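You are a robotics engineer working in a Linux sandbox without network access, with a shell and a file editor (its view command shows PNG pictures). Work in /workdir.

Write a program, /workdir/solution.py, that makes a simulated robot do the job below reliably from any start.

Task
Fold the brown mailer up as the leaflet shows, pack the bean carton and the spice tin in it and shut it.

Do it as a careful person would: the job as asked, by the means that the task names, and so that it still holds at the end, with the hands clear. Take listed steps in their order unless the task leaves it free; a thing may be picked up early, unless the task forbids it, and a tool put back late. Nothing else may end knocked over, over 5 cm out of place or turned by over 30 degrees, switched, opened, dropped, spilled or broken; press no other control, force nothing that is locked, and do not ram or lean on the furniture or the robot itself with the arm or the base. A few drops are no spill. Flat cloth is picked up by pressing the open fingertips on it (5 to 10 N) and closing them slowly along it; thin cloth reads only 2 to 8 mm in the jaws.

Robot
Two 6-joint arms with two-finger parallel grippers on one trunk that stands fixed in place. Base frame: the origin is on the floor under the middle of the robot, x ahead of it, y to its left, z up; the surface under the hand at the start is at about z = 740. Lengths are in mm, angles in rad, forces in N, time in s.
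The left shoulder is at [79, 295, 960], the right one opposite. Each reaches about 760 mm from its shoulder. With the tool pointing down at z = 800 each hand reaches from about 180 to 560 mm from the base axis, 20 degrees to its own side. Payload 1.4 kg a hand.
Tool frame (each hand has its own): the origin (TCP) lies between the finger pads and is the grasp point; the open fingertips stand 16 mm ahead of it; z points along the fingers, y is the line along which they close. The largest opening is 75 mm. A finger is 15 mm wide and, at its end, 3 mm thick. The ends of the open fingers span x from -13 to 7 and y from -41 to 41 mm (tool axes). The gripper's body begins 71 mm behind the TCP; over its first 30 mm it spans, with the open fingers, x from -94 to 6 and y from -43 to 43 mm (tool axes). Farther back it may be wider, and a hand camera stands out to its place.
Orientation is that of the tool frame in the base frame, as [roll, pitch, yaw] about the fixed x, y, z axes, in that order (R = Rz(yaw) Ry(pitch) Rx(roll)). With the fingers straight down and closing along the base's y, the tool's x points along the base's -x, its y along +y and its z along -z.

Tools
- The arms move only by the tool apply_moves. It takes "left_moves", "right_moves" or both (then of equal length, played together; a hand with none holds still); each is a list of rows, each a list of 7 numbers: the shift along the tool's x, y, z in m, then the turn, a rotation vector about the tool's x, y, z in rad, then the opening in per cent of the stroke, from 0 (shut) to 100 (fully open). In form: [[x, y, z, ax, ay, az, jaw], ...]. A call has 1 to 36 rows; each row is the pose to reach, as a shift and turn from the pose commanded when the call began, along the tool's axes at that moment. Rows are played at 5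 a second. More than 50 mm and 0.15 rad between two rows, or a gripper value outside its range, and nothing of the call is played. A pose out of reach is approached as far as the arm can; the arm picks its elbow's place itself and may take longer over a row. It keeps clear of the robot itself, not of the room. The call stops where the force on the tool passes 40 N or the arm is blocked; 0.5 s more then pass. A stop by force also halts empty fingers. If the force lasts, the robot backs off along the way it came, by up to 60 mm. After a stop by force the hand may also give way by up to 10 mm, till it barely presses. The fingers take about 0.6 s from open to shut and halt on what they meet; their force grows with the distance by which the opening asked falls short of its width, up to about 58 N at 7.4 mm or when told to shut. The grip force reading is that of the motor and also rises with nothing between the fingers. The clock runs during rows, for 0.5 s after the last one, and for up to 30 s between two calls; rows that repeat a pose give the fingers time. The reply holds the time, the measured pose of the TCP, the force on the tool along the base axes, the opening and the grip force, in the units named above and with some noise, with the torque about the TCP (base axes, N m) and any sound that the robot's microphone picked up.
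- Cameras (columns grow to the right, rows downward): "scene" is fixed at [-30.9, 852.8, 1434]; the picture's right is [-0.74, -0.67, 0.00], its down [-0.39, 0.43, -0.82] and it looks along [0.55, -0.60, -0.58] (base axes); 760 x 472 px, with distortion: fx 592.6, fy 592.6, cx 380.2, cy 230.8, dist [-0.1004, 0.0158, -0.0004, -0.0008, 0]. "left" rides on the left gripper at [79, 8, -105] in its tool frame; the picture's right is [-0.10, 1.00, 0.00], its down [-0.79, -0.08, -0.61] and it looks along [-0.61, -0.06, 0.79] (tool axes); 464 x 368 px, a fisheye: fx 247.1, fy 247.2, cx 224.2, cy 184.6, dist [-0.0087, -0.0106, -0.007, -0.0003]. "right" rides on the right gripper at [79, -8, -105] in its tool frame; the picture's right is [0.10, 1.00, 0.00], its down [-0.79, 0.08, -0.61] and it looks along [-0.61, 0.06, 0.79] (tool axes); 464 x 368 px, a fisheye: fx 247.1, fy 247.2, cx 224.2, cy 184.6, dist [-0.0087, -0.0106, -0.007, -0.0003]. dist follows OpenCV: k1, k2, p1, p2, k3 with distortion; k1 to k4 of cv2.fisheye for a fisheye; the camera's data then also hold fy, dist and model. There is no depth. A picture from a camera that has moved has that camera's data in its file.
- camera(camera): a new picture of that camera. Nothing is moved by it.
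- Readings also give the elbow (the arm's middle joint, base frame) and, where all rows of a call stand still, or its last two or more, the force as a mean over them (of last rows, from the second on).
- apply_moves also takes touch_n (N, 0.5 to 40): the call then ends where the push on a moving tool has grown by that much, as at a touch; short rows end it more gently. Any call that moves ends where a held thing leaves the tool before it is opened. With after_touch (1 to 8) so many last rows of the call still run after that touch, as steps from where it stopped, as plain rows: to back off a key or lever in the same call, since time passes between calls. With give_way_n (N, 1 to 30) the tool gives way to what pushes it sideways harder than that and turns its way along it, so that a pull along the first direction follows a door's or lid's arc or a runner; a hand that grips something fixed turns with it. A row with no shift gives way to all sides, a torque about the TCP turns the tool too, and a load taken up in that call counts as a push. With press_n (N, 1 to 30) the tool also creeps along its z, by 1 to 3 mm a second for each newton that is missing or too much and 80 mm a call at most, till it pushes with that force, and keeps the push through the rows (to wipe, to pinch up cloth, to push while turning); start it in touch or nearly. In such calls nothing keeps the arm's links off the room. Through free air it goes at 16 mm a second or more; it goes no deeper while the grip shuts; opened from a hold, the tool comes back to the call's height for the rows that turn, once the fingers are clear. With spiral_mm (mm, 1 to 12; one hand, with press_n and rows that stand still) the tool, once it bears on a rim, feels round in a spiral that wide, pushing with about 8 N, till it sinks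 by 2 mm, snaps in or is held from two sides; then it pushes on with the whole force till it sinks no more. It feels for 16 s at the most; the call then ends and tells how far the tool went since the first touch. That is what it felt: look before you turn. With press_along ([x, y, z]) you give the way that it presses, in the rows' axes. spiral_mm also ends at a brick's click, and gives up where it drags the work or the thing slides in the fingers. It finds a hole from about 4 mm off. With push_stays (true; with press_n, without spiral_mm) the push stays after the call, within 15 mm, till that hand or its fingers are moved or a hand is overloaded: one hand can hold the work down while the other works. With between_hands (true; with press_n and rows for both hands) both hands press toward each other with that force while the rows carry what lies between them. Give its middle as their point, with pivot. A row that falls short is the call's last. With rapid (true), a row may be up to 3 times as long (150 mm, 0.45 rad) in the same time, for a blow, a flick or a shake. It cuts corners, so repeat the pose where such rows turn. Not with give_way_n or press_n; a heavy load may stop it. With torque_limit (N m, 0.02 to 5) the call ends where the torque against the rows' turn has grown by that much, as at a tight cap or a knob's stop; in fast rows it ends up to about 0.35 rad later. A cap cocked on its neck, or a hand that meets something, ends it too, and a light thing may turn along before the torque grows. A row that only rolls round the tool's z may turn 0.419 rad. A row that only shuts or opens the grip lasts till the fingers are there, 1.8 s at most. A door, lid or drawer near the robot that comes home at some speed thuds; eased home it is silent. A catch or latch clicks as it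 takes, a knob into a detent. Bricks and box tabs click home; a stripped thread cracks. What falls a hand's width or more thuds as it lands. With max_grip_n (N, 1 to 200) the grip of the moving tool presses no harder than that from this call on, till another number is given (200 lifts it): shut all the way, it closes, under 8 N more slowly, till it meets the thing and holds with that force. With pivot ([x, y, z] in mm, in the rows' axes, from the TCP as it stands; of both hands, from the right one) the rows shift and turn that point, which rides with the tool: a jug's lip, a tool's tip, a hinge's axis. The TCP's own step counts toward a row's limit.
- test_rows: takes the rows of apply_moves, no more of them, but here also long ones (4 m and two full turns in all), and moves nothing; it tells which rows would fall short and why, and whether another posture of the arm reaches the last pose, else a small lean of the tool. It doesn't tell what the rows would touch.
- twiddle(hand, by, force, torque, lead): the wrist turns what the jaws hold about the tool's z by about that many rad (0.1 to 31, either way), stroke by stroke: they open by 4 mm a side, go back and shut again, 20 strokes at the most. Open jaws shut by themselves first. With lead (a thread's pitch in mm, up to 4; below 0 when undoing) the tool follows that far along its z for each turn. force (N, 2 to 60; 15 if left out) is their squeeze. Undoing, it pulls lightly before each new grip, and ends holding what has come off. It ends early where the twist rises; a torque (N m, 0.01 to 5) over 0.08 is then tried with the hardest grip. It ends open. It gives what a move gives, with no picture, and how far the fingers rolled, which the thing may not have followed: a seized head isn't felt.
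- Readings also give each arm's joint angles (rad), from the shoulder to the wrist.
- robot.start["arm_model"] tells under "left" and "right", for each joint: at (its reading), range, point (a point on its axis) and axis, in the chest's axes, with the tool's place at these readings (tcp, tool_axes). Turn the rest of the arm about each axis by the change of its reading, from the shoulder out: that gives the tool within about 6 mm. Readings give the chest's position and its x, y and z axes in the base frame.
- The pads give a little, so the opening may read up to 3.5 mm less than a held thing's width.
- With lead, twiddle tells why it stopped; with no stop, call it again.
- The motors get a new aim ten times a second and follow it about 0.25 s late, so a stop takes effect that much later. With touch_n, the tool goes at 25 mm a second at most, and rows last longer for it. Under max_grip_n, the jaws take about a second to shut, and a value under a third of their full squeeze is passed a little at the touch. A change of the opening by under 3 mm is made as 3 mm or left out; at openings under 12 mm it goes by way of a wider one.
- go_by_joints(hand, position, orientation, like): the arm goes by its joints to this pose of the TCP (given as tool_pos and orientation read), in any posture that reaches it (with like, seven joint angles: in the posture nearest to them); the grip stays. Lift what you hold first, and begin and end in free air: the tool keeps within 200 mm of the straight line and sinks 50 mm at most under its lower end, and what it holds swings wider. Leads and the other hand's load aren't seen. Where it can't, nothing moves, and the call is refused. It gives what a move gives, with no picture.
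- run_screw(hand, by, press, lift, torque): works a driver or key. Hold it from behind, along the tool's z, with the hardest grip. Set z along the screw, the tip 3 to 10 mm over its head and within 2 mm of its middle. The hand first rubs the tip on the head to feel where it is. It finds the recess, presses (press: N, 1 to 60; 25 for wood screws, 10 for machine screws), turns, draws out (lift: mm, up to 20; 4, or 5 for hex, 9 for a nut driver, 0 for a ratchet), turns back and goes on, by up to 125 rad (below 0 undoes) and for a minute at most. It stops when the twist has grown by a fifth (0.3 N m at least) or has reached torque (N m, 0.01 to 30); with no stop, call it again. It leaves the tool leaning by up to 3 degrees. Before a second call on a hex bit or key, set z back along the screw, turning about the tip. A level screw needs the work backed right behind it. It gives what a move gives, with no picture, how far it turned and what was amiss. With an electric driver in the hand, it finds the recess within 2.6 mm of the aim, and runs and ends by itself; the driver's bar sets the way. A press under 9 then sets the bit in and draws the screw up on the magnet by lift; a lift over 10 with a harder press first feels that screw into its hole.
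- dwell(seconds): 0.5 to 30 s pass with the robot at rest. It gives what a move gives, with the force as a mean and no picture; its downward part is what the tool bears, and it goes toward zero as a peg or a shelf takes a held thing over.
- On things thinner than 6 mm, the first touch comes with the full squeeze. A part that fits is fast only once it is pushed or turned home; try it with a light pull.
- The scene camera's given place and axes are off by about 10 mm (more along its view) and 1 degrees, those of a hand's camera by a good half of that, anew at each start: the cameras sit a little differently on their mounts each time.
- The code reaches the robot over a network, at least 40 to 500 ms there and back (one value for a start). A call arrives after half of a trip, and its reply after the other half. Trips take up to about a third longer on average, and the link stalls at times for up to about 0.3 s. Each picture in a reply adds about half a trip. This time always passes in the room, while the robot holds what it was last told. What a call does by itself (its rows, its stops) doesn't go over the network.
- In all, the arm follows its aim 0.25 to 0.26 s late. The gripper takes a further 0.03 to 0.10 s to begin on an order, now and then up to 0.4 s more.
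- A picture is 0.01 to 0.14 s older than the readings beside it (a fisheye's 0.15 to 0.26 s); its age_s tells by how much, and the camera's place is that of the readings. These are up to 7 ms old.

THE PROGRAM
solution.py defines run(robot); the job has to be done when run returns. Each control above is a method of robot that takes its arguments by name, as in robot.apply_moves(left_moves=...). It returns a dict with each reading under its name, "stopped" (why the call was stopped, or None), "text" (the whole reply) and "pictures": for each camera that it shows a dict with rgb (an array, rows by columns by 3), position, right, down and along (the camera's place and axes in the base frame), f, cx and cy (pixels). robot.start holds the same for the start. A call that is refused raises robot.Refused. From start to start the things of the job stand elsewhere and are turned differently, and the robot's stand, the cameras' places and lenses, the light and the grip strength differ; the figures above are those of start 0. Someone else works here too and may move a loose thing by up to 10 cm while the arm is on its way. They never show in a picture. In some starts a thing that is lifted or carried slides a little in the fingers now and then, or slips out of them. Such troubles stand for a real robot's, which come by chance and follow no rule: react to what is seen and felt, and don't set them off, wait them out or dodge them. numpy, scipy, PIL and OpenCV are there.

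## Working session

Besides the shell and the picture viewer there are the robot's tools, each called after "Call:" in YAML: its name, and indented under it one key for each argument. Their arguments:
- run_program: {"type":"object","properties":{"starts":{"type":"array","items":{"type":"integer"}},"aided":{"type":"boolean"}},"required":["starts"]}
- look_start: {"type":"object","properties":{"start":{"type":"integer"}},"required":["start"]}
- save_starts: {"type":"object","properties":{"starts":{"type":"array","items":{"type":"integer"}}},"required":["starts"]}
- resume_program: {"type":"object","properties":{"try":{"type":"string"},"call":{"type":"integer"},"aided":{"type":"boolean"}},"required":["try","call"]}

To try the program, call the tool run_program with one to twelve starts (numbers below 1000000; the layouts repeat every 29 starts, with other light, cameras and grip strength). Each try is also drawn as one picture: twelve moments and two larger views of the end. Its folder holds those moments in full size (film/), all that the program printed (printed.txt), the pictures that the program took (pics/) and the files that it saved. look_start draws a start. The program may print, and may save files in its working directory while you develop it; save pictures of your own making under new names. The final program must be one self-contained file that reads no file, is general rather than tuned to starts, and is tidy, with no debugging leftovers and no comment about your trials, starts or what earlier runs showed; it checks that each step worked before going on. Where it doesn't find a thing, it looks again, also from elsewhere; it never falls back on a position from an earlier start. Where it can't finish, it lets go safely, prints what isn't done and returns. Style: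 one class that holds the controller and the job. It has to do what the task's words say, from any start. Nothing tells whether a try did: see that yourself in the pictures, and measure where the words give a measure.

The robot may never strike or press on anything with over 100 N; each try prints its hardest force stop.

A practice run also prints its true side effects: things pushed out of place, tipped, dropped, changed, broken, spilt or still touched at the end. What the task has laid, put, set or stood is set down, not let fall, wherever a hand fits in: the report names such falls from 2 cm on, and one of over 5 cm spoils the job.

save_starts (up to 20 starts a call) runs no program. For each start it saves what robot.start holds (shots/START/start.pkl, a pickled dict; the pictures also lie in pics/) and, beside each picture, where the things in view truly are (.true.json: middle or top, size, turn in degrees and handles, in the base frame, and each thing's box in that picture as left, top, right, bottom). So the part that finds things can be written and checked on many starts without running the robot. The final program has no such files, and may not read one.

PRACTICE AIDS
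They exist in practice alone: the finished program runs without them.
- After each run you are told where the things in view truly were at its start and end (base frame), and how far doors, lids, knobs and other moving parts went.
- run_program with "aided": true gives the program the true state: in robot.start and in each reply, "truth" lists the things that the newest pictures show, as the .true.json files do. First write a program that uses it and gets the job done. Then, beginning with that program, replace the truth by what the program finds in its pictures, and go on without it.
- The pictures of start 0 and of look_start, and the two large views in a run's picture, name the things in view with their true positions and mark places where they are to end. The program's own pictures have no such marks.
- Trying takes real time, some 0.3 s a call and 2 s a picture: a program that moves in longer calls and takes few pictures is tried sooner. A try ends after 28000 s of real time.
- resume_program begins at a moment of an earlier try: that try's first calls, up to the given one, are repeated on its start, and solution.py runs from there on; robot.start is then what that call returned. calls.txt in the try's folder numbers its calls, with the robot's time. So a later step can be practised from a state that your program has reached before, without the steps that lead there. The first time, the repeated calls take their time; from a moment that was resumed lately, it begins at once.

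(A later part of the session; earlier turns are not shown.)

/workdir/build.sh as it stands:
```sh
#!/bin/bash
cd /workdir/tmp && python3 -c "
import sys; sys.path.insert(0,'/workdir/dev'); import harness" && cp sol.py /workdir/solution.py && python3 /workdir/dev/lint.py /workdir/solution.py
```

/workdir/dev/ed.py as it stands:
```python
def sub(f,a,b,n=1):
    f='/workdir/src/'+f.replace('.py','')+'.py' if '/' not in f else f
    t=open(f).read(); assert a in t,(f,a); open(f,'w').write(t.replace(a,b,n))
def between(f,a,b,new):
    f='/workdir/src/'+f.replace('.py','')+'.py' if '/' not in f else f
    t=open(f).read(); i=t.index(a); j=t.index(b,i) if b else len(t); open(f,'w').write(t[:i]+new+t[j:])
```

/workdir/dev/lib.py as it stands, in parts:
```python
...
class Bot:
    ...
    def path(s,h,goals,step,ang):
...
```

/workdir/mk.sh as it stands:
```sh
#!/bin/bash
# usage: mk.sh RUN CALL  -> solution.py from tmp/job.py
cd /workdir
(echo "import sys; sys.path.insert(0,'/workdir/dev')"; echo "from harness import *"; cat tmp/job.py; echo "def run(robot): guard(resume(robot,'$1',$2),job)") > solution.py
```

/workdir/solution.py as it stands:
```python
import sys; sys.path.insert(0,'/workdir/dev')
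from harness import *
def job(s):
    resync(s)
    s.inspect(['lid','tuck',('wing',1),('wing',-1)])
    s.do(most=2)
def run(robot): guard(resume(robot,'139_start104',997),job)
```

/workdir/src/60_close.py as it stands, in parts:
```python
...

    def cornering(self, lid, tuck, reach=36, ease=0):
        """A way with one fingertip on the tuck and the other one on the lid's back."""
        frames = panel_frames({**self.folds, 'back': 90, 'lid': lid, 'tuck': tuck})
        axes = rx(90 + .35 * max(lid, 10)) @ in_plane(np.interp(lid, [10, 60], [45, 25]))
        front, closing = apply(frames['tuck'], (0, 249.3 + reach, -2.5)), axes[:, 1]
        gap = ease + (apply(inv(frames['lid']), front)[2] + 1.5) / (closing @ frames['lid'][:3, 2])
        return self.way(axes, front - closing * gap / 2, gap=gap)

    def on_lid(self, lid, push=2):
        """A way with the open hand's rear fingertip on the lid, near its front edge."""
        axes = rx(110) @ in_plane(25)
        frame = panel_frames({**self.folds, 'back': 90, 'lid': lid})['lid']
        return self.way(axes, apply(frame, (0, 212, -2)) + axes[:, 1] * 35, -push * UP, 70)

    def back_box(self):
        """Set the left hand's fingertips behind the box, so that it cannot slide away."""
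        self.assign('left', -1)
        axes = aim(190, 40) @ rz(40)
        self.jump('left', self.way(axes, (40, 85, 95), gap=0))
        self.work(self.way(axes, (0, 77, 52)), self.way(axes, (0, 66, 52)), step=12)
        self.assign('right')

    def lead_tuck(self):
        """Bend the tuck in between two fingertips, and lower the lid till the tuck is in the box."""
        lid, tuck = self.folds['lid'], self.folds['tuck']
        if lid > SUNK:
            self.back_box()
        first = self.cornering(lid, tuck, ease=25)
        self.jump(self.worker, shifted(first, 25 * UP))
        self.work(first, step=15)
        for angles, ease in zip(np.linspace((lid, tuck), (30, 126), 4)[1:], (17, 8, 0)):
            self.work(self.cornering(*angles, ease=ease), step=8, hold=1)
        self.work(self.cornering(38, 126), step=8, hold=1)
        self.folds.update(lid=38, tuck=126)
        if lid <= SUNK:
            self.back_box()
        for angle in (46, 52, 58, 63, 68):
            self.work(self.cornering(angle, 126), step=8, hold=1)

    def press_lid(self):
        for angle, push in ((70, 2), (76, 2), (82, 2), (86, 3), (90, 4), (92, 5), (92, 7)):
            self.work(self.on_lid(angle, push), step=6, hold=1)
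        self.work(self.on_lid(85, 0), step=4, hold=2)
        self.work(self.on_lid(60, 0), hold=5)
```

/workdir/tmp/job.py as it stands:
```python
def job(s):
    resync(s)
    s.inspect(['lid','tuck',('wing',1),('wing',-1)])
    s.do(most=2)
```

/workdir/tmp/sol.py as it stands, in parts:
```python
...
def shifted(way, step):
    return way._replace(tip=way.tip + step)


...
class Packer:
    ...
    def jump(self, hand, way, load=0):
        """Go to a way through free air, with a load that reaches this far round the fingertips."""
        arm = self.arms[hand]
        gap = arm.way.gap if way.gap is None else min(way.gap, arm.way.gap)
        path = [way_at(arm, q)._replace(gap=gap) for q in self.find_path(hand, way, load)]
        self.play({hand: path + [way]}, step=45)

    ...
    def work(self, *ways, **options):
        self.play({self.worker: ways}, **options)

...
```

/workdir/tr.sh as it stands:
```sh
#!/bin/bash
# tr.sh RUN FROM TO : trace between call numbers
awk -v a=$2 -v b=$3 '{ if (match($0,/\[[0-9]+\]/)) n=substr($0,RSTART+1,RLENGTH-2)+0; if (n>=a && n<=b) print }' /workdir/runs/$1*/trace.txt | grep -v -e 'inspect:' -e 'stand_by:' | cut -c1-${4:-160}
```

```bash
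cd /workdir; for d in runs/13[0-9]_* runs/14[0-2]_*; do if [ -f $d/trace.txt ] && grep -q lead_tuck $d/trace.txt; then echo $d; grep lead_tuck $d/trace.txt | sed -n '3,10p' | cut -c1-130; fi; done | head -120
```

```text
runs/133_start30
[940] lead_tuck:1661 r(-0 25 181.1) F(-1 4 1) g54.9/0 | lid=13 tuck=88
[941] lead_tuck:1661 r(-1 9 162.4) F(-2 3 2) g45.1/0 | lid=18 tuck=103
[942] lead_tuck:1661 r(-1 -2 146.0) F(-1 3 3) g34.9/0 | lid=31 tuck=116
[943] lead_tuck:1664 r(-2 -7 137.7) F(-0 1 4) g35.6/2 | lid=36 tuck=119
[944] lead_tuck:1664 r(-2 -15 124.1) F(-0 0 5) g35.8/3 | lid=44 tuck=122 wingR=88
[945] lead_tuck:1664 r(-2 -18 116.6) F(1 -1 4) g38.6/1 | 422 -6 741 -85 lid=49
[946] lead_tuck:1664 r(-2 -21 104.0) F(-1 -1 6) g39.5/2 | 423 -6 741 -85 lid=56
[947] lead_tuck:1664 r(-2 -24 96.2) F(0 -2 5) g42.8/2 | 425 -6 741 -85 lid=62 tuck=115 wingR=91
runs/133_start33
[831] lead_tuck:1661 r(2 24 181.4) F(-1 4 2) g53.6/0 | lid=16 tuck=83
[832] lead_tuck:1661 r(-1 5 160.8) F(-1 3 2) g45.9/0 | lid=20 tuck=102
[833] lead_tuck:1661 r(-1 -6 144.2) F(-2 1 4) g34.0/1 | wingR=87 lid=34 tuck=113
[834] lead_tuck:1664 r(-1 -13 134.1) F(-1 -1 4) g34.0/2 | lid=40 tuck=115
[835] lead_tuck:1664 r(-1 -20 121.5) F(-0 -0 3) g37.0/2 | 424 -16 741 -84 lid=48
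[836] lead_tuck:1664 r(-1 -23 113.0) F(-0 0 5) g37.0/2 | 426 -16 741 -84 wingR=88 lid=54
[837] lead_tuck:1664 r(-0 -24 102.0) F(0 -1 5) g40.3/1 | 431 -15 741 -84 lid=60 tuck=108
[838] lead_tuck:1664 r(-0 -24 93.4) F(2 -4 4) g41.1/3 | 433 -15 741 -84 lid=66
runs/133_start34
[897] lead_tuck:1661 r(1 27 182.2) F(-1 3 2) g56.1/0 | lid=15 tuck=87
[898] lead_tuck:1661 r(1 9 163.5) F(-0 1 2) g45.3/0 | lid=18 tuck=105
[899] lead_tuck:1661 r(-1 -3 146.1) F(0 1 3) g34.3/1 | lid=31 tuck=118
[900] lead_tuck:1664 r(-1 -10 135.9) F(-1 1 4) g34.3/1 | lid=38 tuck=120
[901] lead_tuck:1664 r(-1 -14 125.1) F(3 -3 2) g35.4/2 | 425 -10 741 -85 wingR=88 back=91 lid=43 tuck=124
[902] lead_tuck:1664 r(-1 -18 117.5) F(1 -3 4) g38.9/2 | lid=47 tuck=122
[903] lead_tuck:1664 r(-1 -21 105.9) F(1 -2 4) g38.9/2 | 427 -9 741 -85 lid=55
[904] lead_tuck:1664 r(-1 -20 98.1) F(0 -2 5) g42.1/2 | 432 -9 741 -85 lid=61 tuck=117
runs/133_start36
[936] lead_tuck:1661 r(-0 25 182.4) F(-1 4 1) g54.0/0 | tuck=85 lid=15
[937] lead_tuck:1661 r(-2 7 162.5) F(1 3 0) g46.1/0 | tuck=102 lid=19
[938] lead_tuck:1661 r(-3 -4 146.1) F(-1 1 3) g33.8/1 | tuck=116 lid=32
[939] lead_tuck:1664 r(-3 -11 136.2) F(0 1 5) g33.8/2 | tuck=118 lid=39
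[940] lead_tuck:1664 r(-3 -17 123.3) F(-1 2 3) g37.4/2 | lid=46 wingR=88
[941] lead_tuck:1664 r(-2 -21 114.6) F(-0 1 4) g37.4/2 | lid=52
[942] lead_tuck:1664 r(-2 -25 104.7) F(1 -3 6) g41.0/2 | 429 -14 741 -84 tuck=116 lid=58
[943] lead_tuck:1664 r(-2 -26 95.4) F(1 -1 4) g40.7/2 | 433 -14 741 -84 tuck=114 lid=65
runs/133_start37
[845] lead_tuck:1661 r(-0 24 182.0) F(-0 4 2) g54.4/0 | lid=14 tuck=82
[846] lead_tuck:1661 r(-1 7 161.3) F(-1 3 2) g45.5/0 | lid=19 tuck=101
[847] lead_tuck:1661 r(-1 -2 145.7) F(-1 -1 3) g34.0/0 | lid=31 tuck=114
[848] lead_tuck:1664 r(-2 -10 135.5) F(0 1 4) g34.0/1 | wingR=88 lid=38 tuck=116
[849] lead_tuck:1664 r(-1 -15 124.9) F(0 1 4) g37.0/1 | 430 -7 741 -85 back=91 lid=43
[850] lead_tuck:1664 r(-1 -19 115.3) F(-1 1 4) g37.4/2 | 430 -7 741 -86 lid=49 tuck=119
[851] lead_tuck:1664 r(-1 -23 103.7) F(2 -4 5) g40.3/2 | 431 -7 741 -86 lid=56 tuck=117
[852] lead_tuck:1664 r(-1 -23 96.6) F(1 -2 6) g41.4/2 | 434 -7 741 -86 lid=61
runs/133_start41
[1077] lead_tuck:1661 r(-0 23 179.6) F(0 3 2) g55.0/0 | lid=15 tuck=93
[1078] lead_tuck:1661 r(-0 8 161.7) F(-1 2 2) g45.2/0 | lid=19 tuck=108
[1079] lead_tuck:1661 r(-1 -2 146.8) F(0 0 3) g32.0/2 | lid=31 tuck=123
[1080] lead_tuck:1664 r(-1 -4 137.8) F(1 -0 4) g35.5/1 | back=91 lid=33 wingR=87 tuck=127
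[1081] lead_tuck:1664 r(-1 -13 126.4) F(1 1 6) g35.8/3 | wingL=88 lid=42
[1082] lead_tuck:1664 r(-2 -16 117.5) F(0 0 4) g38.7/2 | lid=48
[1083] lead_tuck:1664 r(-1 -19 105.9) F(2 -3 6) g39.6/2 | lid=55
[1084] lead_tuck:1664 r(-2 -19 97.6) F(1 -3 5) g41.3/2 | 430 -8 741 -84 lid=61
runs/133_start42
[896] lead_tuck:1661 r(0 26 179.7) F(0 -0 -0) g54.8/0 | lid=13 tuck=94
[897] lead_tuck:1661 r(-1 9 162.0) F(0 -1 1) g45.2/0 | 422 -8 741 -85 lid=18 tuck=108
[898] lead_tuck:1661 r(-2 -1 146.0) F(0 2 4) g34.0/1 | lid=31 tuck=121
[899] lead_tuck:1664 r(-2 -8 136.1) F(1 1 3) g34.0/2 | lid=37 tuck=123
[900] lead_tuck:1664 r(-2 -14 124.7) F(-0 -1 3) g36.8/1 | lid=43
[901] lead_tuck:1664 r(-2 -17 116.1) F(-0 -1 5) g37.2/3 | lid=49 tuck=125
[902] lead_tuck:1664 r(-2 -20 104.3) F(1 -1 5) g40.4/3 | 423 -8 741 -85 lid=56
[903] lead_tuck:1664 r(-1 -21 96.7) F(1 -2 5) g41.2/2 | lid=62
runs/133_start43
[851] lead_tuck:1661 r(-1 25 181.2) F(-1 4 2) g54.9/0 | lid=12 tuck=96
[852] lead_tuck:1661 r(-1 10 162.5) F(-1 2 2) g45.1/1 | lid=18 tuck=110
[853] lead_tuck:1661 r(-2 0 145.1) F(-0 3 3) g35.4/1 | lid=28 tuck=126
[854] lead_tuck:1664 r(-2 -4 136.4) F(1 0 1) g35.5/1 | 428 -14 741 -85 lid=33 tuck=130
[855] lead_tuck:1664 r(-2 -11 126.0) F(-0 1 4) g35.7/2 | lid=41
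[856] lead_tuck:1664 r(-2 -14 116.7) F(-0 -0 3) g38.7/2 | lid=46
[857] lead_tuck:1664 r(-3 -17 106.6) F(1 -1 5) g39.8/2 | 429 -14 741 -85 lid=53
[858] lead_tuck:1664 r(-2 -18 99.4) F(1 -2 6) g41.0/2 | lid=58
runs/133_start51
[856] lead_tuck:1661 r(0 24 180.6) F(-1 3 3) g53.9/0 | lid=13 tuck=88
[857] lead_tuck:1661 r(-0 9 162.2) F(-1 2 2) g46.0/0 | lid=19 tuck=103
[858] lead_tuck:1661 r(-2 -1 144.9) F(-1 1 3) g35.2/1 | 428 -3 741 -86 lid=31 tuck=116
[859] lead_tuck:1664 r(-2 -8 135.3) F(-1 1 3) g36.7/1 | lid=36 tuck=118
[860] lead_tuck:1664 r(-2 -13 124.6) F(-1 1 4) g37.0/1 | back=91 lid=43 tuck=121
[861] lead_tuck:1664 r(-2 -18 116.2) F(2 -3 2) g37.2/3 | lid=48
[862] lead_tuck:1664 r(-1 -21 104.2) F(0 -1 6) g40.7/2 | 429 -3 741 -86 wingR=88 lid=55 tuck=119
[863] lead_tuck:1664 r(-1 -21 97.4) F(2 -2 4) g41.1/2 | 431 -3 741 -86 lid=60
runs/133_start54
[822] lead_tuck:1661 r(-1 27 182.0) F(-1 4 2) g56.2/1 | lid=14 tuck=93
[823] lead_tuck:1661 r(-1 10 164.3) F(-1 -0 2) g45.2/1 | lid=19 tuck=107
[824] lead_tuck:1661 r(-2 -3 147.0) F(1 2 4) g31.9/2 | lid=33 tuck=122
[825] lead_tuck:1664 r(-2 -9 135.7) F(-0 1 3) g35.1/2 | wingR=88 lid=39
[826] lead_tuck:1664 r(-2 -14 124.1) F(-1 1 2) g37.4/2 | 427 -8 741 -86 lid=45 tuck=125
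[827] lead_tuck:1664 r(-2 -17 116.8) F(0 -1 5) g37.6/3 | lid=50
[828] lead_tuck:1664 r(-2 -21 104.6) F(2 -3 4) g41.0/2 | 429 -8 741 -87 lid=59 tuck=122
[829] lead_tuck:1664 r(-1 -22 97.9) F(0 -1 5) g41.0/2 | 431 -8 741 -87 lid=64 tuck=120
runs/133_start56
[860] lead_tuck:1661 r(-1 25 177.0) F(-1 4 2) g56.3/0 | lid=12 tuck=97
[861] lead_tuck:1661 r(-1 9 159.8) F(-2 3 2) g44.4/0 | lid=19 tuck=110
[862] lead_tuck:1661 r(-1 -1 143.8) F(-1 2 3) g33.9/1 | lid=31 tuck=123
[863] lead_tuck:1664 r(-1 -8 132.8) F(-1 1 5) g34.3/2 | lid=38 tuck=125
[864] lead_tuck:1664 r(-2 -13 123.4) F(1 -3 1) g35.7/1 | lid=43 tuck=128
[865] lead_tuck:1664 r(-1 -17 112.5) F(-1 1 5) g39.9/1 | lid=50 tuck=125
[866] lead_tuck:1664 r(-1 -21 101.1) F(0 -2 5) g40.6/2 | lid=58
[867] lead_tuck:1664 r(-0 -25 92.0) F(0 -1 4) g42.7/5 | 420 -10 742 -86 wingR=89 lid=65 tuck=120
runs/137_start58
[941] lead_tuck:1699 r(-1 24 180.4) F(-1 3 2) g54.6/0 | lid=13 tuck=94
[942] lead_tuck:1699 r(-1 10 163.0) F(-1 3 2) g44.8/0 | lid=20 tuck=108
[943] lead_tuck:1699 r(-2 -1 147.2) F(-1 1 3) g33.9/1 | lid=32 tuck=119
[944] lead_tuck:1702 r(-2 -9 136.6) F(-0 1 4) g34.2/2 | lid=39 tuck=122
[945] lead_tuck:1702 r(-1 -14 125.6) F(-1 1 3) g37.0/2 | lid=45
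[946] lead_tuck:1702 r(-1 -18 116.7) F(0 -1 4) g37.1/3 | 426 -11 741 -86 lid=51
[947] lead_tuck:1702 r(-2 -20 105.4) F(-1 -1 4) g40.5/2 | 428 -10 741 -86 back=91 lid=59 tuck=120
[948] lead_tuck:1702 r(-2 -21 97.4) F(0 -2 5) g40.9/2 | 431 -10 741 -86 lid=64
runs/137_start60
[915] lead_tuck:1699 r(-1 27 179.2) F(-1 4 2) g56.1/0 | lid=12 tuck=96
[916] lead_tuck:1699 r(-1 9 159.7) F(-1 3 3) g45.3/0 | lid=20 tuck=108
[917] lead_tuck:1699 r(-1 -2 144.2) F(-1 1 4) g32.7/1 | lid=34 tuck=122
[918] lead_tuck:1702 r(-1 -7 135.0) F(-1 1 3) g34.2/2 | back=91 lid=38 tuck=125
[919] lead_tuck:1702 r(-2 -14 123.5) F(-0 0 4) g37.5/2 | 433 -11 741 -85 wingR=88 lid=46
[920] lead_tuck:1702 r(-2 -18 114.6) F(-1 1 5) g37.5/3 | lid=52
[921] lead_tuck:1702 r(-0 -22 102.3) F(1 -2 5) g40.8/2 | lid=60 tuck=121
[922] lead_tuck:1702 r(0 -25 92.3) F(0 -1 4) g40.8/3 | 435 -11 741 -85 lid=68 tuck=119
runs/137_start64
[977] lead_tuck:1699 r(1 24 183.6) F(-0 4 2) g54.1/0 | lid=14 tuck=83
[978] lead_tuck:1699 r(1 9 164.1) F(0 -1 0) g46.2/1 | lid=18 tuck=102
```

```bash
cd /workdir; cat > /tmp/e.py <<'E'
import sys; sys.path.insert(0,'/workdir/dev')
from ed import *
import re
p='/workdir/src/60_close.py'; s=open(p).read()
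a=s.index('    def lead_tuck(self):'); b=s.index('    def press_lid(self):')
s=s[:a]+'''    def lead_tuck(self, bent=134):
        """Bend the tuck in between two fingertips, and lower the lid till the tuck is in the box."""
        lid, tuck = self.folds['lid'], self.folds['tuck']
        if lid > SUNK:
            self.back_box()
        first, ajar = self.cornering(lid, tuck, ease=25), np.clip(lid - 5, 30, 50)
        self.jump(self.worker, shifted(first, 25 * UP))
        self.work(first, step=15)
        for angles, ease in zip(np.linspace((lid, tuck), (ajar, bent), 4)[1:], (17, 8, 0)):
            self.work(self.cornering(*angles, ease=ease), step=8, hold=1)
        if lid <= SUNK:
            self.work(self.cornering(38, bent), step=8, hold=1)
            self.folds.update(lid=38, tuck=bent)
            self.back_box()
        for angle in (46, 52, 58, 63, 68):
            self.work(self.cornering(max(angle, ajar), bent), step=8, hold=1)

'''+s[b:]
open(p,'w').write(s)
E
python3 /tmp/e.py; ./mk.sh 139_start104 997
```

```text
(no output)
```

Call:
resume_program:
  try: "138_start104"
  call: 922
  aided: true

```text
start 104: the program ran to its end; ended at 1737 s after 62 calls; force stops 0; side effects: none; picture: runs/146_start104/film.png
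truly, at the start (base frame, mm): brown mailer middle [471.0, -203.0, 741.0], turned -112.0 degrees; bean carton middle [567.0, 212.0, 751.0], turned -148.0 degrees; brown mailer inside top [475.0, -204.0, 743.0], turned -112.0 degrees; spice tin middle [514.0, -451.0, 749.0], turned 66.0 degrees; brown mailer right inner wall middle [392.0, -399.0, 741.0], turned to 0.0 degrees (shut 90.0, open 0.0); brown mailer right wall top middle [406.0, -365.0, 741.0], turned to 0.0 degrees (shut 90.0, open 0.0); brown mailer right outer wall middle [420.0, -330.0, 741.0], turned to 0.0 degrees (shut 90.0, open 0.0); brown mailer right front ear middle [336.0, -285.0, 741.0], turned to -0.0 degrees (shut 90.0, open 0.0); brown mailer right back ear middle [511.0, -356.0, 741.0], turned to 0.0 degrees (shut 90.0, open 0.0); brown mailer right lid wing middle [603.0, -383.0, 741.0], turned to 0.0 degrees (shut 90.0, open 0.0)
truly, at the end (base frame, mm): brown mailer right wall top middle [463.0, -107.0, 810.0], turned to 88.6 degrees (shut 90.0, open 0.0); brown mailer right lid wing middle [463.0, -99.0, 782.0], turned to 89.1 degrees (shut 90.0, open 0.0); brown mailer right outer wall middle [464.0, -110.0, 776.0], turned to 89.6 degrees (shut 90.0, open 0.0); brown mailer right inner wall middle [463.0, -103.0, 776.0], turned to 90.8 degrees (shut 90.0, open 0.0); brown mailer lid middle [451.0, -8.0, 807.0], turned to 91.3 degrees (shut 90.0, open 0.0); brown mailer front wall middle [389.0, -16.0, 775.0], turned to 89.4 degrees (shut 90.0, open 0.0); brown mailer tuck flap middle [392.0, -15.0, 774.0], turned to 88.4 degrees (shut 90.0, open 0.0); brown mailer left wall top middle [437.0, 92.0, 810.0], turned to 87.1 degrees (shut 90.0, open 0.0); brown mailer left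 outer wall middle [437.0, 95.0, 776.0], turned to 89.6 degrees (shut 90.0, open 0.0); brown mailer left inner wall middle [438.0, 88.0, 776.0], turned to 92.3 degrees (shut 90.0, open 0.0); brown mailer left lid wing middle [439.0, 84.0, 782.0], turned to 89.1 degrees (shut 90.0, open 0.0)
truly, parts that move: brown mailer right inner wall turns from 90 (shut) to 0 (open) degrees: 0 at the start, 0 to 90.8 on the way, 90.8 at the end; brown mailer right wall top turns from 90 (shut) to 0 (open) degrees: 0 at the start, 0 to 88.7 on the way, 88.6 at the end; brown mailer right outer wall turns from 90 (shut) to 0 (open) degrees: 0 at the start, 0 to 89.6 on the way, 89.6 at the end; brown mailer right front ear turns from 90 (shut) to 0 (open) degrees: -0 at the start, -0 to -0 on the way, -0 at the end; brown mailer right back ear turns from 90 (shut) to 0 (open) degrees: 0 at the start, 0 to 0 on the way, 0 at the end; brown mailer right lid wing turns from 90 (shut) to 0 (open) degrees: 0 at the start, 0 to 89.1 on the way, 89.1 at the end; brown mailer tuck flap turns from 90 (shut) to 0 (open) degrees: 67.6 at the start, 67.6 to 114.4 on the way, 88.4 at the end; brown mailer lid turns from 90 (shut) to 0 (open) degrees: 51.8 at the start, 51.5 to 91.3 on the way, 91.3 at the end
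[1059] end | 450 -8 741 -83 innerR=91 topR=89 outerR=90 fearR=90 bearR=90 wingR=89 front=89 back=91 fearL=90 outerL=90 lid=91 bearL=90 innerL=92 topL=87 wingL=89 tuck=88
18:1018
```

```bash
cd /workdir; ./tr.sh 146 1015 1100 170 | grep -v -e J4.lim -e ...land -e view_mailer | head -60
```

```text
[1018] track | 
   seen off (-2 -2 0.0) wingR 91/88 lid 53/52 wingL 86/89 tuck 67/68 ton tin
== 18 shut the lid [1018]
[1020] back_box:1750 l(40 85 94.5) F(-0 2 1) | 
[1021] back_box:1751 l(2 64 49.4) F(-2 6 -1) | 445 -10 741 -82 
[1022] lead_tuck:1760 r(2 -37 158.5) F(-0 -0 2) g66.0/0 | 
[1023] lead_tuck:1761 r(3 -38 132.2) F(0 0 1) g66.0/0 | 
[1024] lead_tuck:1763 r(1 -31 124.6) F(2 -4 0) g63.1/0 | 447 -8 741 -83 tuck=79
[1025] lead_tuck:1763 r(1 -28 115.4) F(2 -6 1) g50.9/1 | 447 -8 742 -83 tuck=93
[1026] lead_tuck:1763 r(-0 -22 114.7) F(2 -7 2) g34.6/2 | 450 -7 741 -83 lid=57 tuck=107
[1027] lead_tuck:1769 r(-0 -22 114.7) F(2 -6 3) g34.6/3 | 
[1028] lead_tuck:1769 r(0 -25 110.3) F(0 -1 4) g34.3/2 | lid=60 tuck=105
[1029] lead_tuck:1769 r(0 -26 105.7) F(2 -6 16) g35.9/7 | front=91
[1030] lead_tuck:1769 r(1 -26 94.2) F(0 -2 4) g37.0/3 | 452 -7 741 -83 lid=70
[1031] lead_tuck:1769 r(1 -23 85.2) F(2 -5 1) g39.2/4 | lid=73 tuck=114
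[1032] press_lid:1773 r(3 -50 84.9) F(-1 3 -0) g70.2/0 | 451 -8 741 -83 tuck=103
[1033] press_lid:1773 r(2 -53 76.7) F(2 -0 3) g70.2/1 | lid=77 tuck=100
[1034] press_lid:1773 r(2 -54 68.4) F(1 -1 3) g70.2/0 | lid=82 tuck=97
[1035] press_lid:1773 r(2 -55 63.1) F(2 -2 3) g70.2/0 | lid=86 tuck=94
[1036] press_lid:1773 r(2 -56 56.0) F(1 1 3) g70.3/1 | lid=90 tuck=90
[1037] press_lid:1773 r(2 -56 53.4) F(1 -1 4) g70.3/0 | front=89 lid=91 tuck=88
[1038] press_lid:1773 r(1 -57 52.9) F(2 -1 6) g70.4/0 | 
[1039] press_lid:1774 r(0 -51 68.4) F(-0 0 -2) g70.1/0 | 450 -8 741 -83 
[1040] press_lid:1775 r(1 -45 99.9) F(-1 -0 -2) g70.1/0 | 
[1041] shut:1942 l(-1 68 99.9) F(-1 -2 -0) | 
[1059] track | 
   seen off (-0 -0 0.8) wingR 86/89 lid 101/91 wingL 90/89 tuck 110/88 ton tin
[1059] end | 450 -8 741 -83 innerR=91 topR=89 outerR=90 fearR=90 bearR=90 wingR=89 front=89 back=91 fearL=90 outerL=90 lid=91 bearL=90 innerL=92 topL=87 wingL=89 tuck=88
```

```bash
cd /workdir; cat > /tmp/e.py <<'E'
p='/workdir/src/60_close.py'; s=open(p).read()
a=s.index('    def lead_tuck(self'); b=s.index('    def press_lid(self):')
s=s[:a]+'''    def lead_tuck(self, bent=134):
        """Bend the tuck in between two fingertips, and lower the lid till the tuck is in the box."""
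        lid, tuck = self.folds['lid'], self.folds['tuck']
        sunk, ajar = lid > SUNK, np.clip(lid - 10, 30, 45)
        if sunk:
            self.back_box()
        first = self.cornering(lid, tuck, 25)
        self.jump(self.worker, shifted(first, 25 * UP))
        self.work(first, step=15)
        for angles, ease in zip(np.linspace((lid, tuck), (ajar, bent), 4)[1:], (17, 8, 0)):
            self.work(self.cornering(*angles, ease, push=7 * sunk), step=8, hold=1)
        if not sunk:
            self.work(self.cornering(38, bent), step=8, hold=1)
            self.folds.update(lid=38, tuck=bent)
            self.back_box()
        for angle in (46, 52, 58, 63, 68):
            self.work(self.cornering(angle, bent, push=2 + 4 * sunk), step=8, hold=1)

'''+s[b:]
s=s.replace('''def cornering(self, lid, tuck, reach=36, ease=0):''','''def cornering(self, lid, tuck, ease=0, push=0):''')
s=s.replace('(0, 249.3 + reach, -2.5)','(0, 285.3, -2.5)')
s=s.replace("return self.way(axes, front - closing * gap / 2, gap=gap)","return self.way(axes, front - closing * gap / 2, (0, push, 0), gap)")
open(p,'w').write(s)
E
python3 /tmp/e.py; ./mk.sh 139_start104 997
```

```text
(no output)
```

Call:
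resume_program:
  try: "138_start104"
  call: 922
  aided: true

```text
start 104: the program ran to its end; ended at 1734 s after 62 calls; force stops 0; side effects: none; picture: runs/147_start104/film.png
truly, at the start (base frame, mm): brown mailer middle [471.0, -203.0, 741.0], turned -112.0 degrees; bean carton middle [567.0, 212.0, 751.0], turned -148.0 degrees; brown mailer inside top [475.0, -204.0, 743.0], turned -112.0 degrees; spice tin middle [514.0, -451.0, 749.0], turned 66.0 degrees; brown mailer right inner wall middle [392.0, -399.0, 741.0], turned to 0.0 degrees (shut 90.0, open 0.0); brown mailer right wall top middle [406.0, -365.0, 741.0], turned to 0.0 degrees (shut 90.0, open 0.0); brown mailer right outer wall middle [420.0, -330.0, 741.0], turned to 0.0 degrees (shut 90.0, open 0.0); brown mailer right front ear middle [336.0, -285.0, 741.0], turned to -0.0 degrees (shut 90.0, open 0.0); brown mailer right back ear middle [511.0, -356.0, 741.0], turned to 0.0 degrees (shut 90.0, open 0.0); brown mailer right lid wing middle [603.0, -383.0, 741.0], turned to 0.0 degrees (shut 90.0, open 0.0)
truly, at the end (base frame, mm): brown mailer right wall top middle [459.0, -106.0, 810.0], turned to 88.7 degrees (shut 90.0, open 0.0); brown mailer right lid wing middle [458.0, -98.0, 782.0], turned to 89.1 degrees (shut 90.0, open 0.0); brown mailer right outer wall middle [459.0, -109.0, 776.0], turned to 89.6 degrees (shut 90.0, open 0.0); brown mailer right inner wall middle [458.0, -102.0, 776.0], turned to 90.7 degrees (shut 90.0, open 0.0); brown mailer lid middle [441.0, -8.0, 807.0], turned to 91.1 degrees (shut 90.0, open 0.0); brown mailer front wall middle [380.0, -19.0, 775.0], turned to 89.2 degrees (shut 90.0, open 0.0); brown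 mailer left wall top middle [423.0, 91.0, 810.0], turned to 87.2 degrees (shut 90.0, open 0.0); brown mailer left outer wall middle [422.0, 94.0, 776.0], turned to 89.6 degrees (shut 90.0, open 0.0); brown mailer left inner wall middle [424.0, 87.0, 776.0], turned to 92.2 degrees (shut 90.0, open 0.0); brown mailer left lid wing middle [425.0, 83.0, 782.0], turned to 89.1 degrees (shut 90.0, open 0.0)
truly, parts that move: brown mailer right inner wall turns from 90 (shut) to 0 (open) degrees: 0 at the start, 0 to 90.7 on the way, 90.7 at the end; brown mailer right wall top turns from 90 (shut) to 0 (open) degrees: 0 at the start, 0 to 88.7 on the way, 88.7 at the end; brown mailer right outer wall turns from 90 (shut) to 0 (open) degrees: 0 at the start, 0 to 89.6 on the way, 89.6 at the end; brown mailer right front ear turns from 90 (shut) to 0 (open) degrees: -0 at the start, -0 to -0 on the way, -0 at the end; brown mailer right back ear turns from 90 (shut) to 0 (open) degrees: 0 at the start, 0 to 0 on the way, 0 at the end; brown mailer right lid wing turns from 90 (shut) to 0 (open) degrees: 0 at the start, 0 to 89.1 on the way, 89.1 at the end; brown mailer tuck flap turns from 90 (shut) to 0 (open) degrees: 67.6 at the start, 67.6 to 133.3 on the way, 88.6 at the end; brown mailer lid turns from 90 (shut) to 0 (open) degrees: 51.8 at the start, 39.6 to 91.1 on the way, 91.1 at the end
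[1059] end | 441 -8 741 -80 innerR=91 topR=89 outerR=90 fearR=90 bearR=90 wingR=89 front=89 back=91 fearL=90 outerL=90 lid=91 bearL=90 innerL=92 topL=87 wingL=89 tuck=89
18:1018
```

Call:
resume_program:
  try: "138_start104"
  call: 883
  aided: true

```text
start 104: the program ran to its end; ended at 1675 s after 63 calls; force stops 0; side effects: none; picture: runs/148_start104/film.png
truly, at the start (base frame, mm): brown mailer middle [471.0, -203.0, 741.0], turned -112.0 degrees; bean carton middle [567.0, 212.0, 751.0], turned -148.0 degrees; brown mailer inside top [475.0, -204.0, 743.0], turned -112.0 degrees; spice tin middle [514.0, -451.0, 749.0], turned 66.0 degrees; brown mailer right inner wall middle [392.0, -399.0, 741.0], turned to 0.0 degrees (shut 90.0, open 0.0); brown mailer right wall top middle [406.0, -365.0, 741.0], turned to 0.0 degrees (shut 90.0, open 0.0); brown mailer right outer wall middle [420.0, -330.0, 741.0], turned to 0.0 degrees (shut 90.0, open 0.0); brown mailer right front ear middle [336.0, -285.0, 741.0], turned to -0.0 degrees (shut 90.0, open 0.0); brown mailer right back ear middle [511.0, -356.0, 741.0], turned to 0.0 degrees (shut 90.0, open 0.0); brown mailer right lid wing middle [603.0, -383.0, 741.0], turned to 0.0 degrees (shut 90.0, open 0.0)
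truly, at the end (base frame, mm): brown mailer right wall top middle [433.0, -104.0, 810.0], turned to 88.7 degrees (shut 90.0, open 0.0); brown mailer right lid wing middle [433.0, -96.0, 782.0], turned to 89.1 degrees (shut 90.0, open 0.0); brown mailer right outer wall middle [433.0, -108.0, 776.0], turned to 89.6 degrees (shut 90.0, open 0.0); brown mailer right inner wall middle [433.0, -100.0, 776.0], turned to 90.7 degrees (shut 90.0, open 0.0); brown mailer lid middle [427.0, -4.0, 807.0], turned to 91.1 degrees (shut 90.0, open 0.0); brown mailer left wall top middle [420.0, 96.0, 810.0], turned to 87.2 degrees (shut 90.0, open 0.0); brown mailer front wall middle [364.0, -8.0, 775.0], turned to 89.2 degrees (shut 90.0, open 0.0); brown mailer left outer wall middle [419.0, 99.0, 776.0], turned to 89.6 degrees (shut 90.0, open 0.0); brown mailer left inner wall middle [420.0, 92.0, 776.0], turned to 92.2 degrees (shut 90.0, open 0.0); brown mailer left lid wing middle [421.0, 88.0, 782.0], turned to 89.1 degrees (shut 90.0, open 0.0)
truly, parts that move: brown mailer right inner wall turns from 90 (shut) to 0 (open) degrees: 0 at the start, 0 to 90.7 on the way, 90.7 at the end; brown mailer right wall top turns from 90 (shut) to 0 (open) degrees: 0 at the start, 0 to 88.7 on the way, 88.7 at the end; brown mailer right outer wall turns from 90 (shut) to 0 (open) degrees: 0 at the start, 0 to 89.6 on the way, 89.6 at the end; brown mailer right front ear turns from 90 (shut) to 0 (open) degrees: -0 at the start, -0 to -0 on the way, -0 at the end; brown mailer right back ear turns from 90 (shut) to 0 (open) degrees: 0 at the start, 0 to 0 on the way, 0 at the end; brown mailer right lid wing turns from 90 (shut) to 0 (open) degrees: 0 at the start, 0 to 89.1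 on the way, 89.1 at the end; brown mailer tuck flap turns from 90 (shut) to 0 (open) degrees: 67.5 at the start, 67.5 to 125.5 on the way, 88.6 at the end; brown mailer lid turns from 90 (shut) to 0 (open) degrees: 3.3 at the start, 3.3 to 91.1 on the way, 91.1 at the end
[1060] end | 426 -4 741 -86 innerR=91 topR=89 outerR=90 fearR=90 bearR=90 wingR=89 front=89 back=91 fearL=90 outerL=90 lid=91 bearL=90 innerL=92 topL=87 wingL=89 tuck=89
18:1018
```

```bash
cd /workdir; for r in 147 148; do ./tr.sh $r 1015 1100 170 | grep -v -e J4.lim -e ...land -e view_mailer | head -34; done
```

```text
[1018] track | 
   seen off (-1 -1 0.2) wingR 92/88 lid 53/52 wingL 89/89 tuck 66/68 ton tin
== 18 shut the lid [1018]
[1020] back_box:1750 l(40 85 94.8) F(3 -5 0) | 
[1021] back_box:1751 l(3 64 49.5) F(-2 5 -1) | 445 -9 741 -82 
[1022] lead_tuck:1761 r(2 -37 158.4) F(-0 -0 2) g66.0/0 | 
[1023] lead_tuck:1762 r(4 -38 133.4) F(0 1 1) g66.0/0 | 
[1024] lead_tuck:1764 r(4 -8 136.8) F(1 -6 2) g63.2/1 | 449 -8 742 -82 lid=45 tuck=100
[1025] lead_tuck:1764 r(1 -1 132.6) F(3 -7 2) g49.9/1 | 451 -7 741 -83 lid=42 tuck=117
[1026] lead_tuck:1764 r(1 5 130.8) F(2 -7 1) g31.0/0 | 452 -6 742 -83 lid=40 tuck=133
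[1027] lead_tuck:1770 r(1 -0 127.0) F(-1 1 3) g34.2/1 | lid=44 tuck=129
[1028] lead_tuck:1770 r(1 -4 119.4) F(-0 -0 2) g34.3/1 | 452 -6 741 -83 lid=49
[1029] lead_tuck:1770 r(1 -8 109.8) F(1 -1 3) g37.4/1 | lid=55 tuck=127
[1030] lead_tuck:1770 r(1 -9 101.5) F(-1 -2 3) g37.6/2 | lid=60
[1031] lead_tuck:1770 r(1 -11 93.6) F(-1 -2 3) g41.0/2 | lid=65 tuck=126
[1032] press_lid:1774 r(0 -46 89.1) F(-2 4 1) g70.1/1 | 441 -7 741 -80 tuck=104
[1033] press_lid:1774 r(1 -51 78.6) F(0 -0 2) g70.0/1 | lid=73 tuck=102
[1034] press_lid:1774 r(1 -54 69.6) F(1 1 3) g70.0/1 | lid=80 tuck=98
[1035] press_lid:1774 r(1 -55 63.4) F(1 -1 3) g70.0/0 | lid=84 tuck=95
[1036] press_lid:1774 r(1 -55 57.4) F(2 -1 3) g70.0/0 | lid=89 tuck=91
[1037] press_lid:1774 r(1 -56 53.7) F(-0 1 4) g70.1/1 | lid=91 tuck=89
[1038] press_lid:1774 r(2 -57 53.0) F(0 1 4) g70.2/2 | 441 -8 741 -80 
[1039] press_lid:1775 r(0 -51 67.0) F(-0 -0 -2) g70.0/0 | 
[1040] press_lid:1776 r(2 -44 100.1) F(-0 -0 -2) g70.0/0 | 
[1041] shut:1943 l(-4 68 98.8) F(1 1 -1) | 
[1059] track | 
   seen off (-1 -1 0.3) wingR 114/89 lid 101/91 wingL 90/89 tuck 102/89 ton tin
[1059] end | 441 -8 741 -80 innerR=91 topR=89 outerR=90 fearR=90 bearR=90 wingR=89 front=89 back=91 fearL=90 outerL=90 lid=91 bearL=90 innerL=92 topL=87 wingL=89 tuck=89
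[1018] track | 
   seen off (-1 -0 0.6) wingR 87/86 lid 4/3 wingL 87/86 tuck 65/68 ton tin
== 18 shut the lid [1018]
[1020] lead_tuck:1761 r(-0 48 229.9) F(2 -4 -1) g58.0/0 | 
[1021] lead_tuck:1762 r(0 46 205.3) F(-2 4 1) g58.0/0 | lid=6
[1022] lead_tuck:1764 r(1 23 184.4) F(-1 3 3) g55.0/0 | lid=19 tuck=76
[1023] lead_tuck:1764 r(-2 8 161.6) F(-1 3 2) g45.2/0 | 433 -2 741 -86 lid=21 tuck=102
[1024] lead_tuck:1764 r(-3 0 145.4) F(2 -4 3) g32.2/1 | 435 -2 741 -86 lid=32 tuck=118
[1025] lead_tuck:1766 r(-3 -6 136.2) F(0 0 6) g32.6/3 | 436 -1 741 -86 lid=39
[1026] back_box:1750 l(39 88 96.3) F(3 -7 -0) | wingR=88
[1027] back_box:1751 l(1 69 49.7) F(-2 6 -1) | 
[1028] lead_tuck:1770 r(-2 -9 125.8) F(0 -1 5) g32.4/2 | 437 -1 741 -86 lid=46 tuck=123
[1029] lead_tuck:1770 r(-2 -12 117.6) F(0 -2 4) g34.3/2 | lid=49
[1030] lead_tuck:1770 r(-3 -14 107.6) F(1 -3 7) g35.4/4 | 438 -1 741 -86 back=91 lid=55 tuck=126
[1031] lead_tuck:1770 r(-3 -17 99.2) F(1 -4 6) g38.9/3 | lid=60 tuck=122
[1032] lead_tuck:1770 r(-3 -17 91.1) F(0 -4 3) g42.1/2 | 440 -1 741 -86 lid=66 tuck=119
[1033] press_lid:1774 r(-3 -42 91.1) F(-2 3 2) g70.6/2 | 427 -4 741 -86 lid=60 tuck=105
[1034] press_lid:1774 r(-3 -46 81.2) F(1 0 5) g70.6/1 | lid=68
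[1035] press_lid:1774 r(-2 -49 71.9) F(-0 -0 4) g70.6/1 | lid=76 tuck=100
[1036] press_lid:1774 r(-2 -50 64.9) F(1 1 3) g70.6/1 | lid=81 wingL=89 tuck=97
[1037] press_lid:1774 r(-2 -51 58.9) F(-0 2 3) g70.6/1 | lid=86 tuck=93
[1038] press_lid:1774 r(-1 -52 54.1) F(-0 1 4) g70.6/0 | lid=91 tuck=89
[1039] press_lid:1774 r(-1 -54 53.0) F(1 2 4) g70.7/1 | 
[1040] press_lid:1775 r(0 -50 67.6) F(-1 1 -2) g70.4/0 | 426 -4 741 -86 
[1041] press_lid:1776 r(1 -44 99.1) F(-1 -0 -2) g70.4/0 | 
[1042] shut:1943 l(-2 68 99.0) F(0 -0 -1) | 
[1060] track | 
   seen off (-1 -1 -0.0) wingR 87/89 lid 102/91 wingL 87/89 tuck 106/89 ton tin
[1060] end | 426 -4 741 -86 innerR=91 topR=89 outerR=90 fearR=90 bearR=90 wingR=89 front=89 back=91 fearL=90 outerL=90 lid=91 bearL=90 innerL=92 topL=87 wingL=89 tuck=89
```

```bash
cd /workdir; sed -i 's/apply(frame, (0, 212, -2)) + axes/apply(frame, (0, 207, -2)) + axes/' src/60_close.py; ./build.sh; wc -l solution.py; head -c 300 solution.py; cp solution.py tmp/solution_149.py; rm -rf tmp/src_149; cp -r src tmp/src_149
```

```text
unused top []
unused def __init__
undefined set()
attrs set, never read set()
long [] lines 2019
2019 solution.py
"""Folds a roll-end mailer up from its flat blank, packs a carton and a tin in it and shuts it.

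Lengths are in mm, forces in N, angles in degrees (joint angles in rad). The mailer's own frame
lies on the table under the middle of its floor, y toward the lid and x toward its right side.
"""
import r
```

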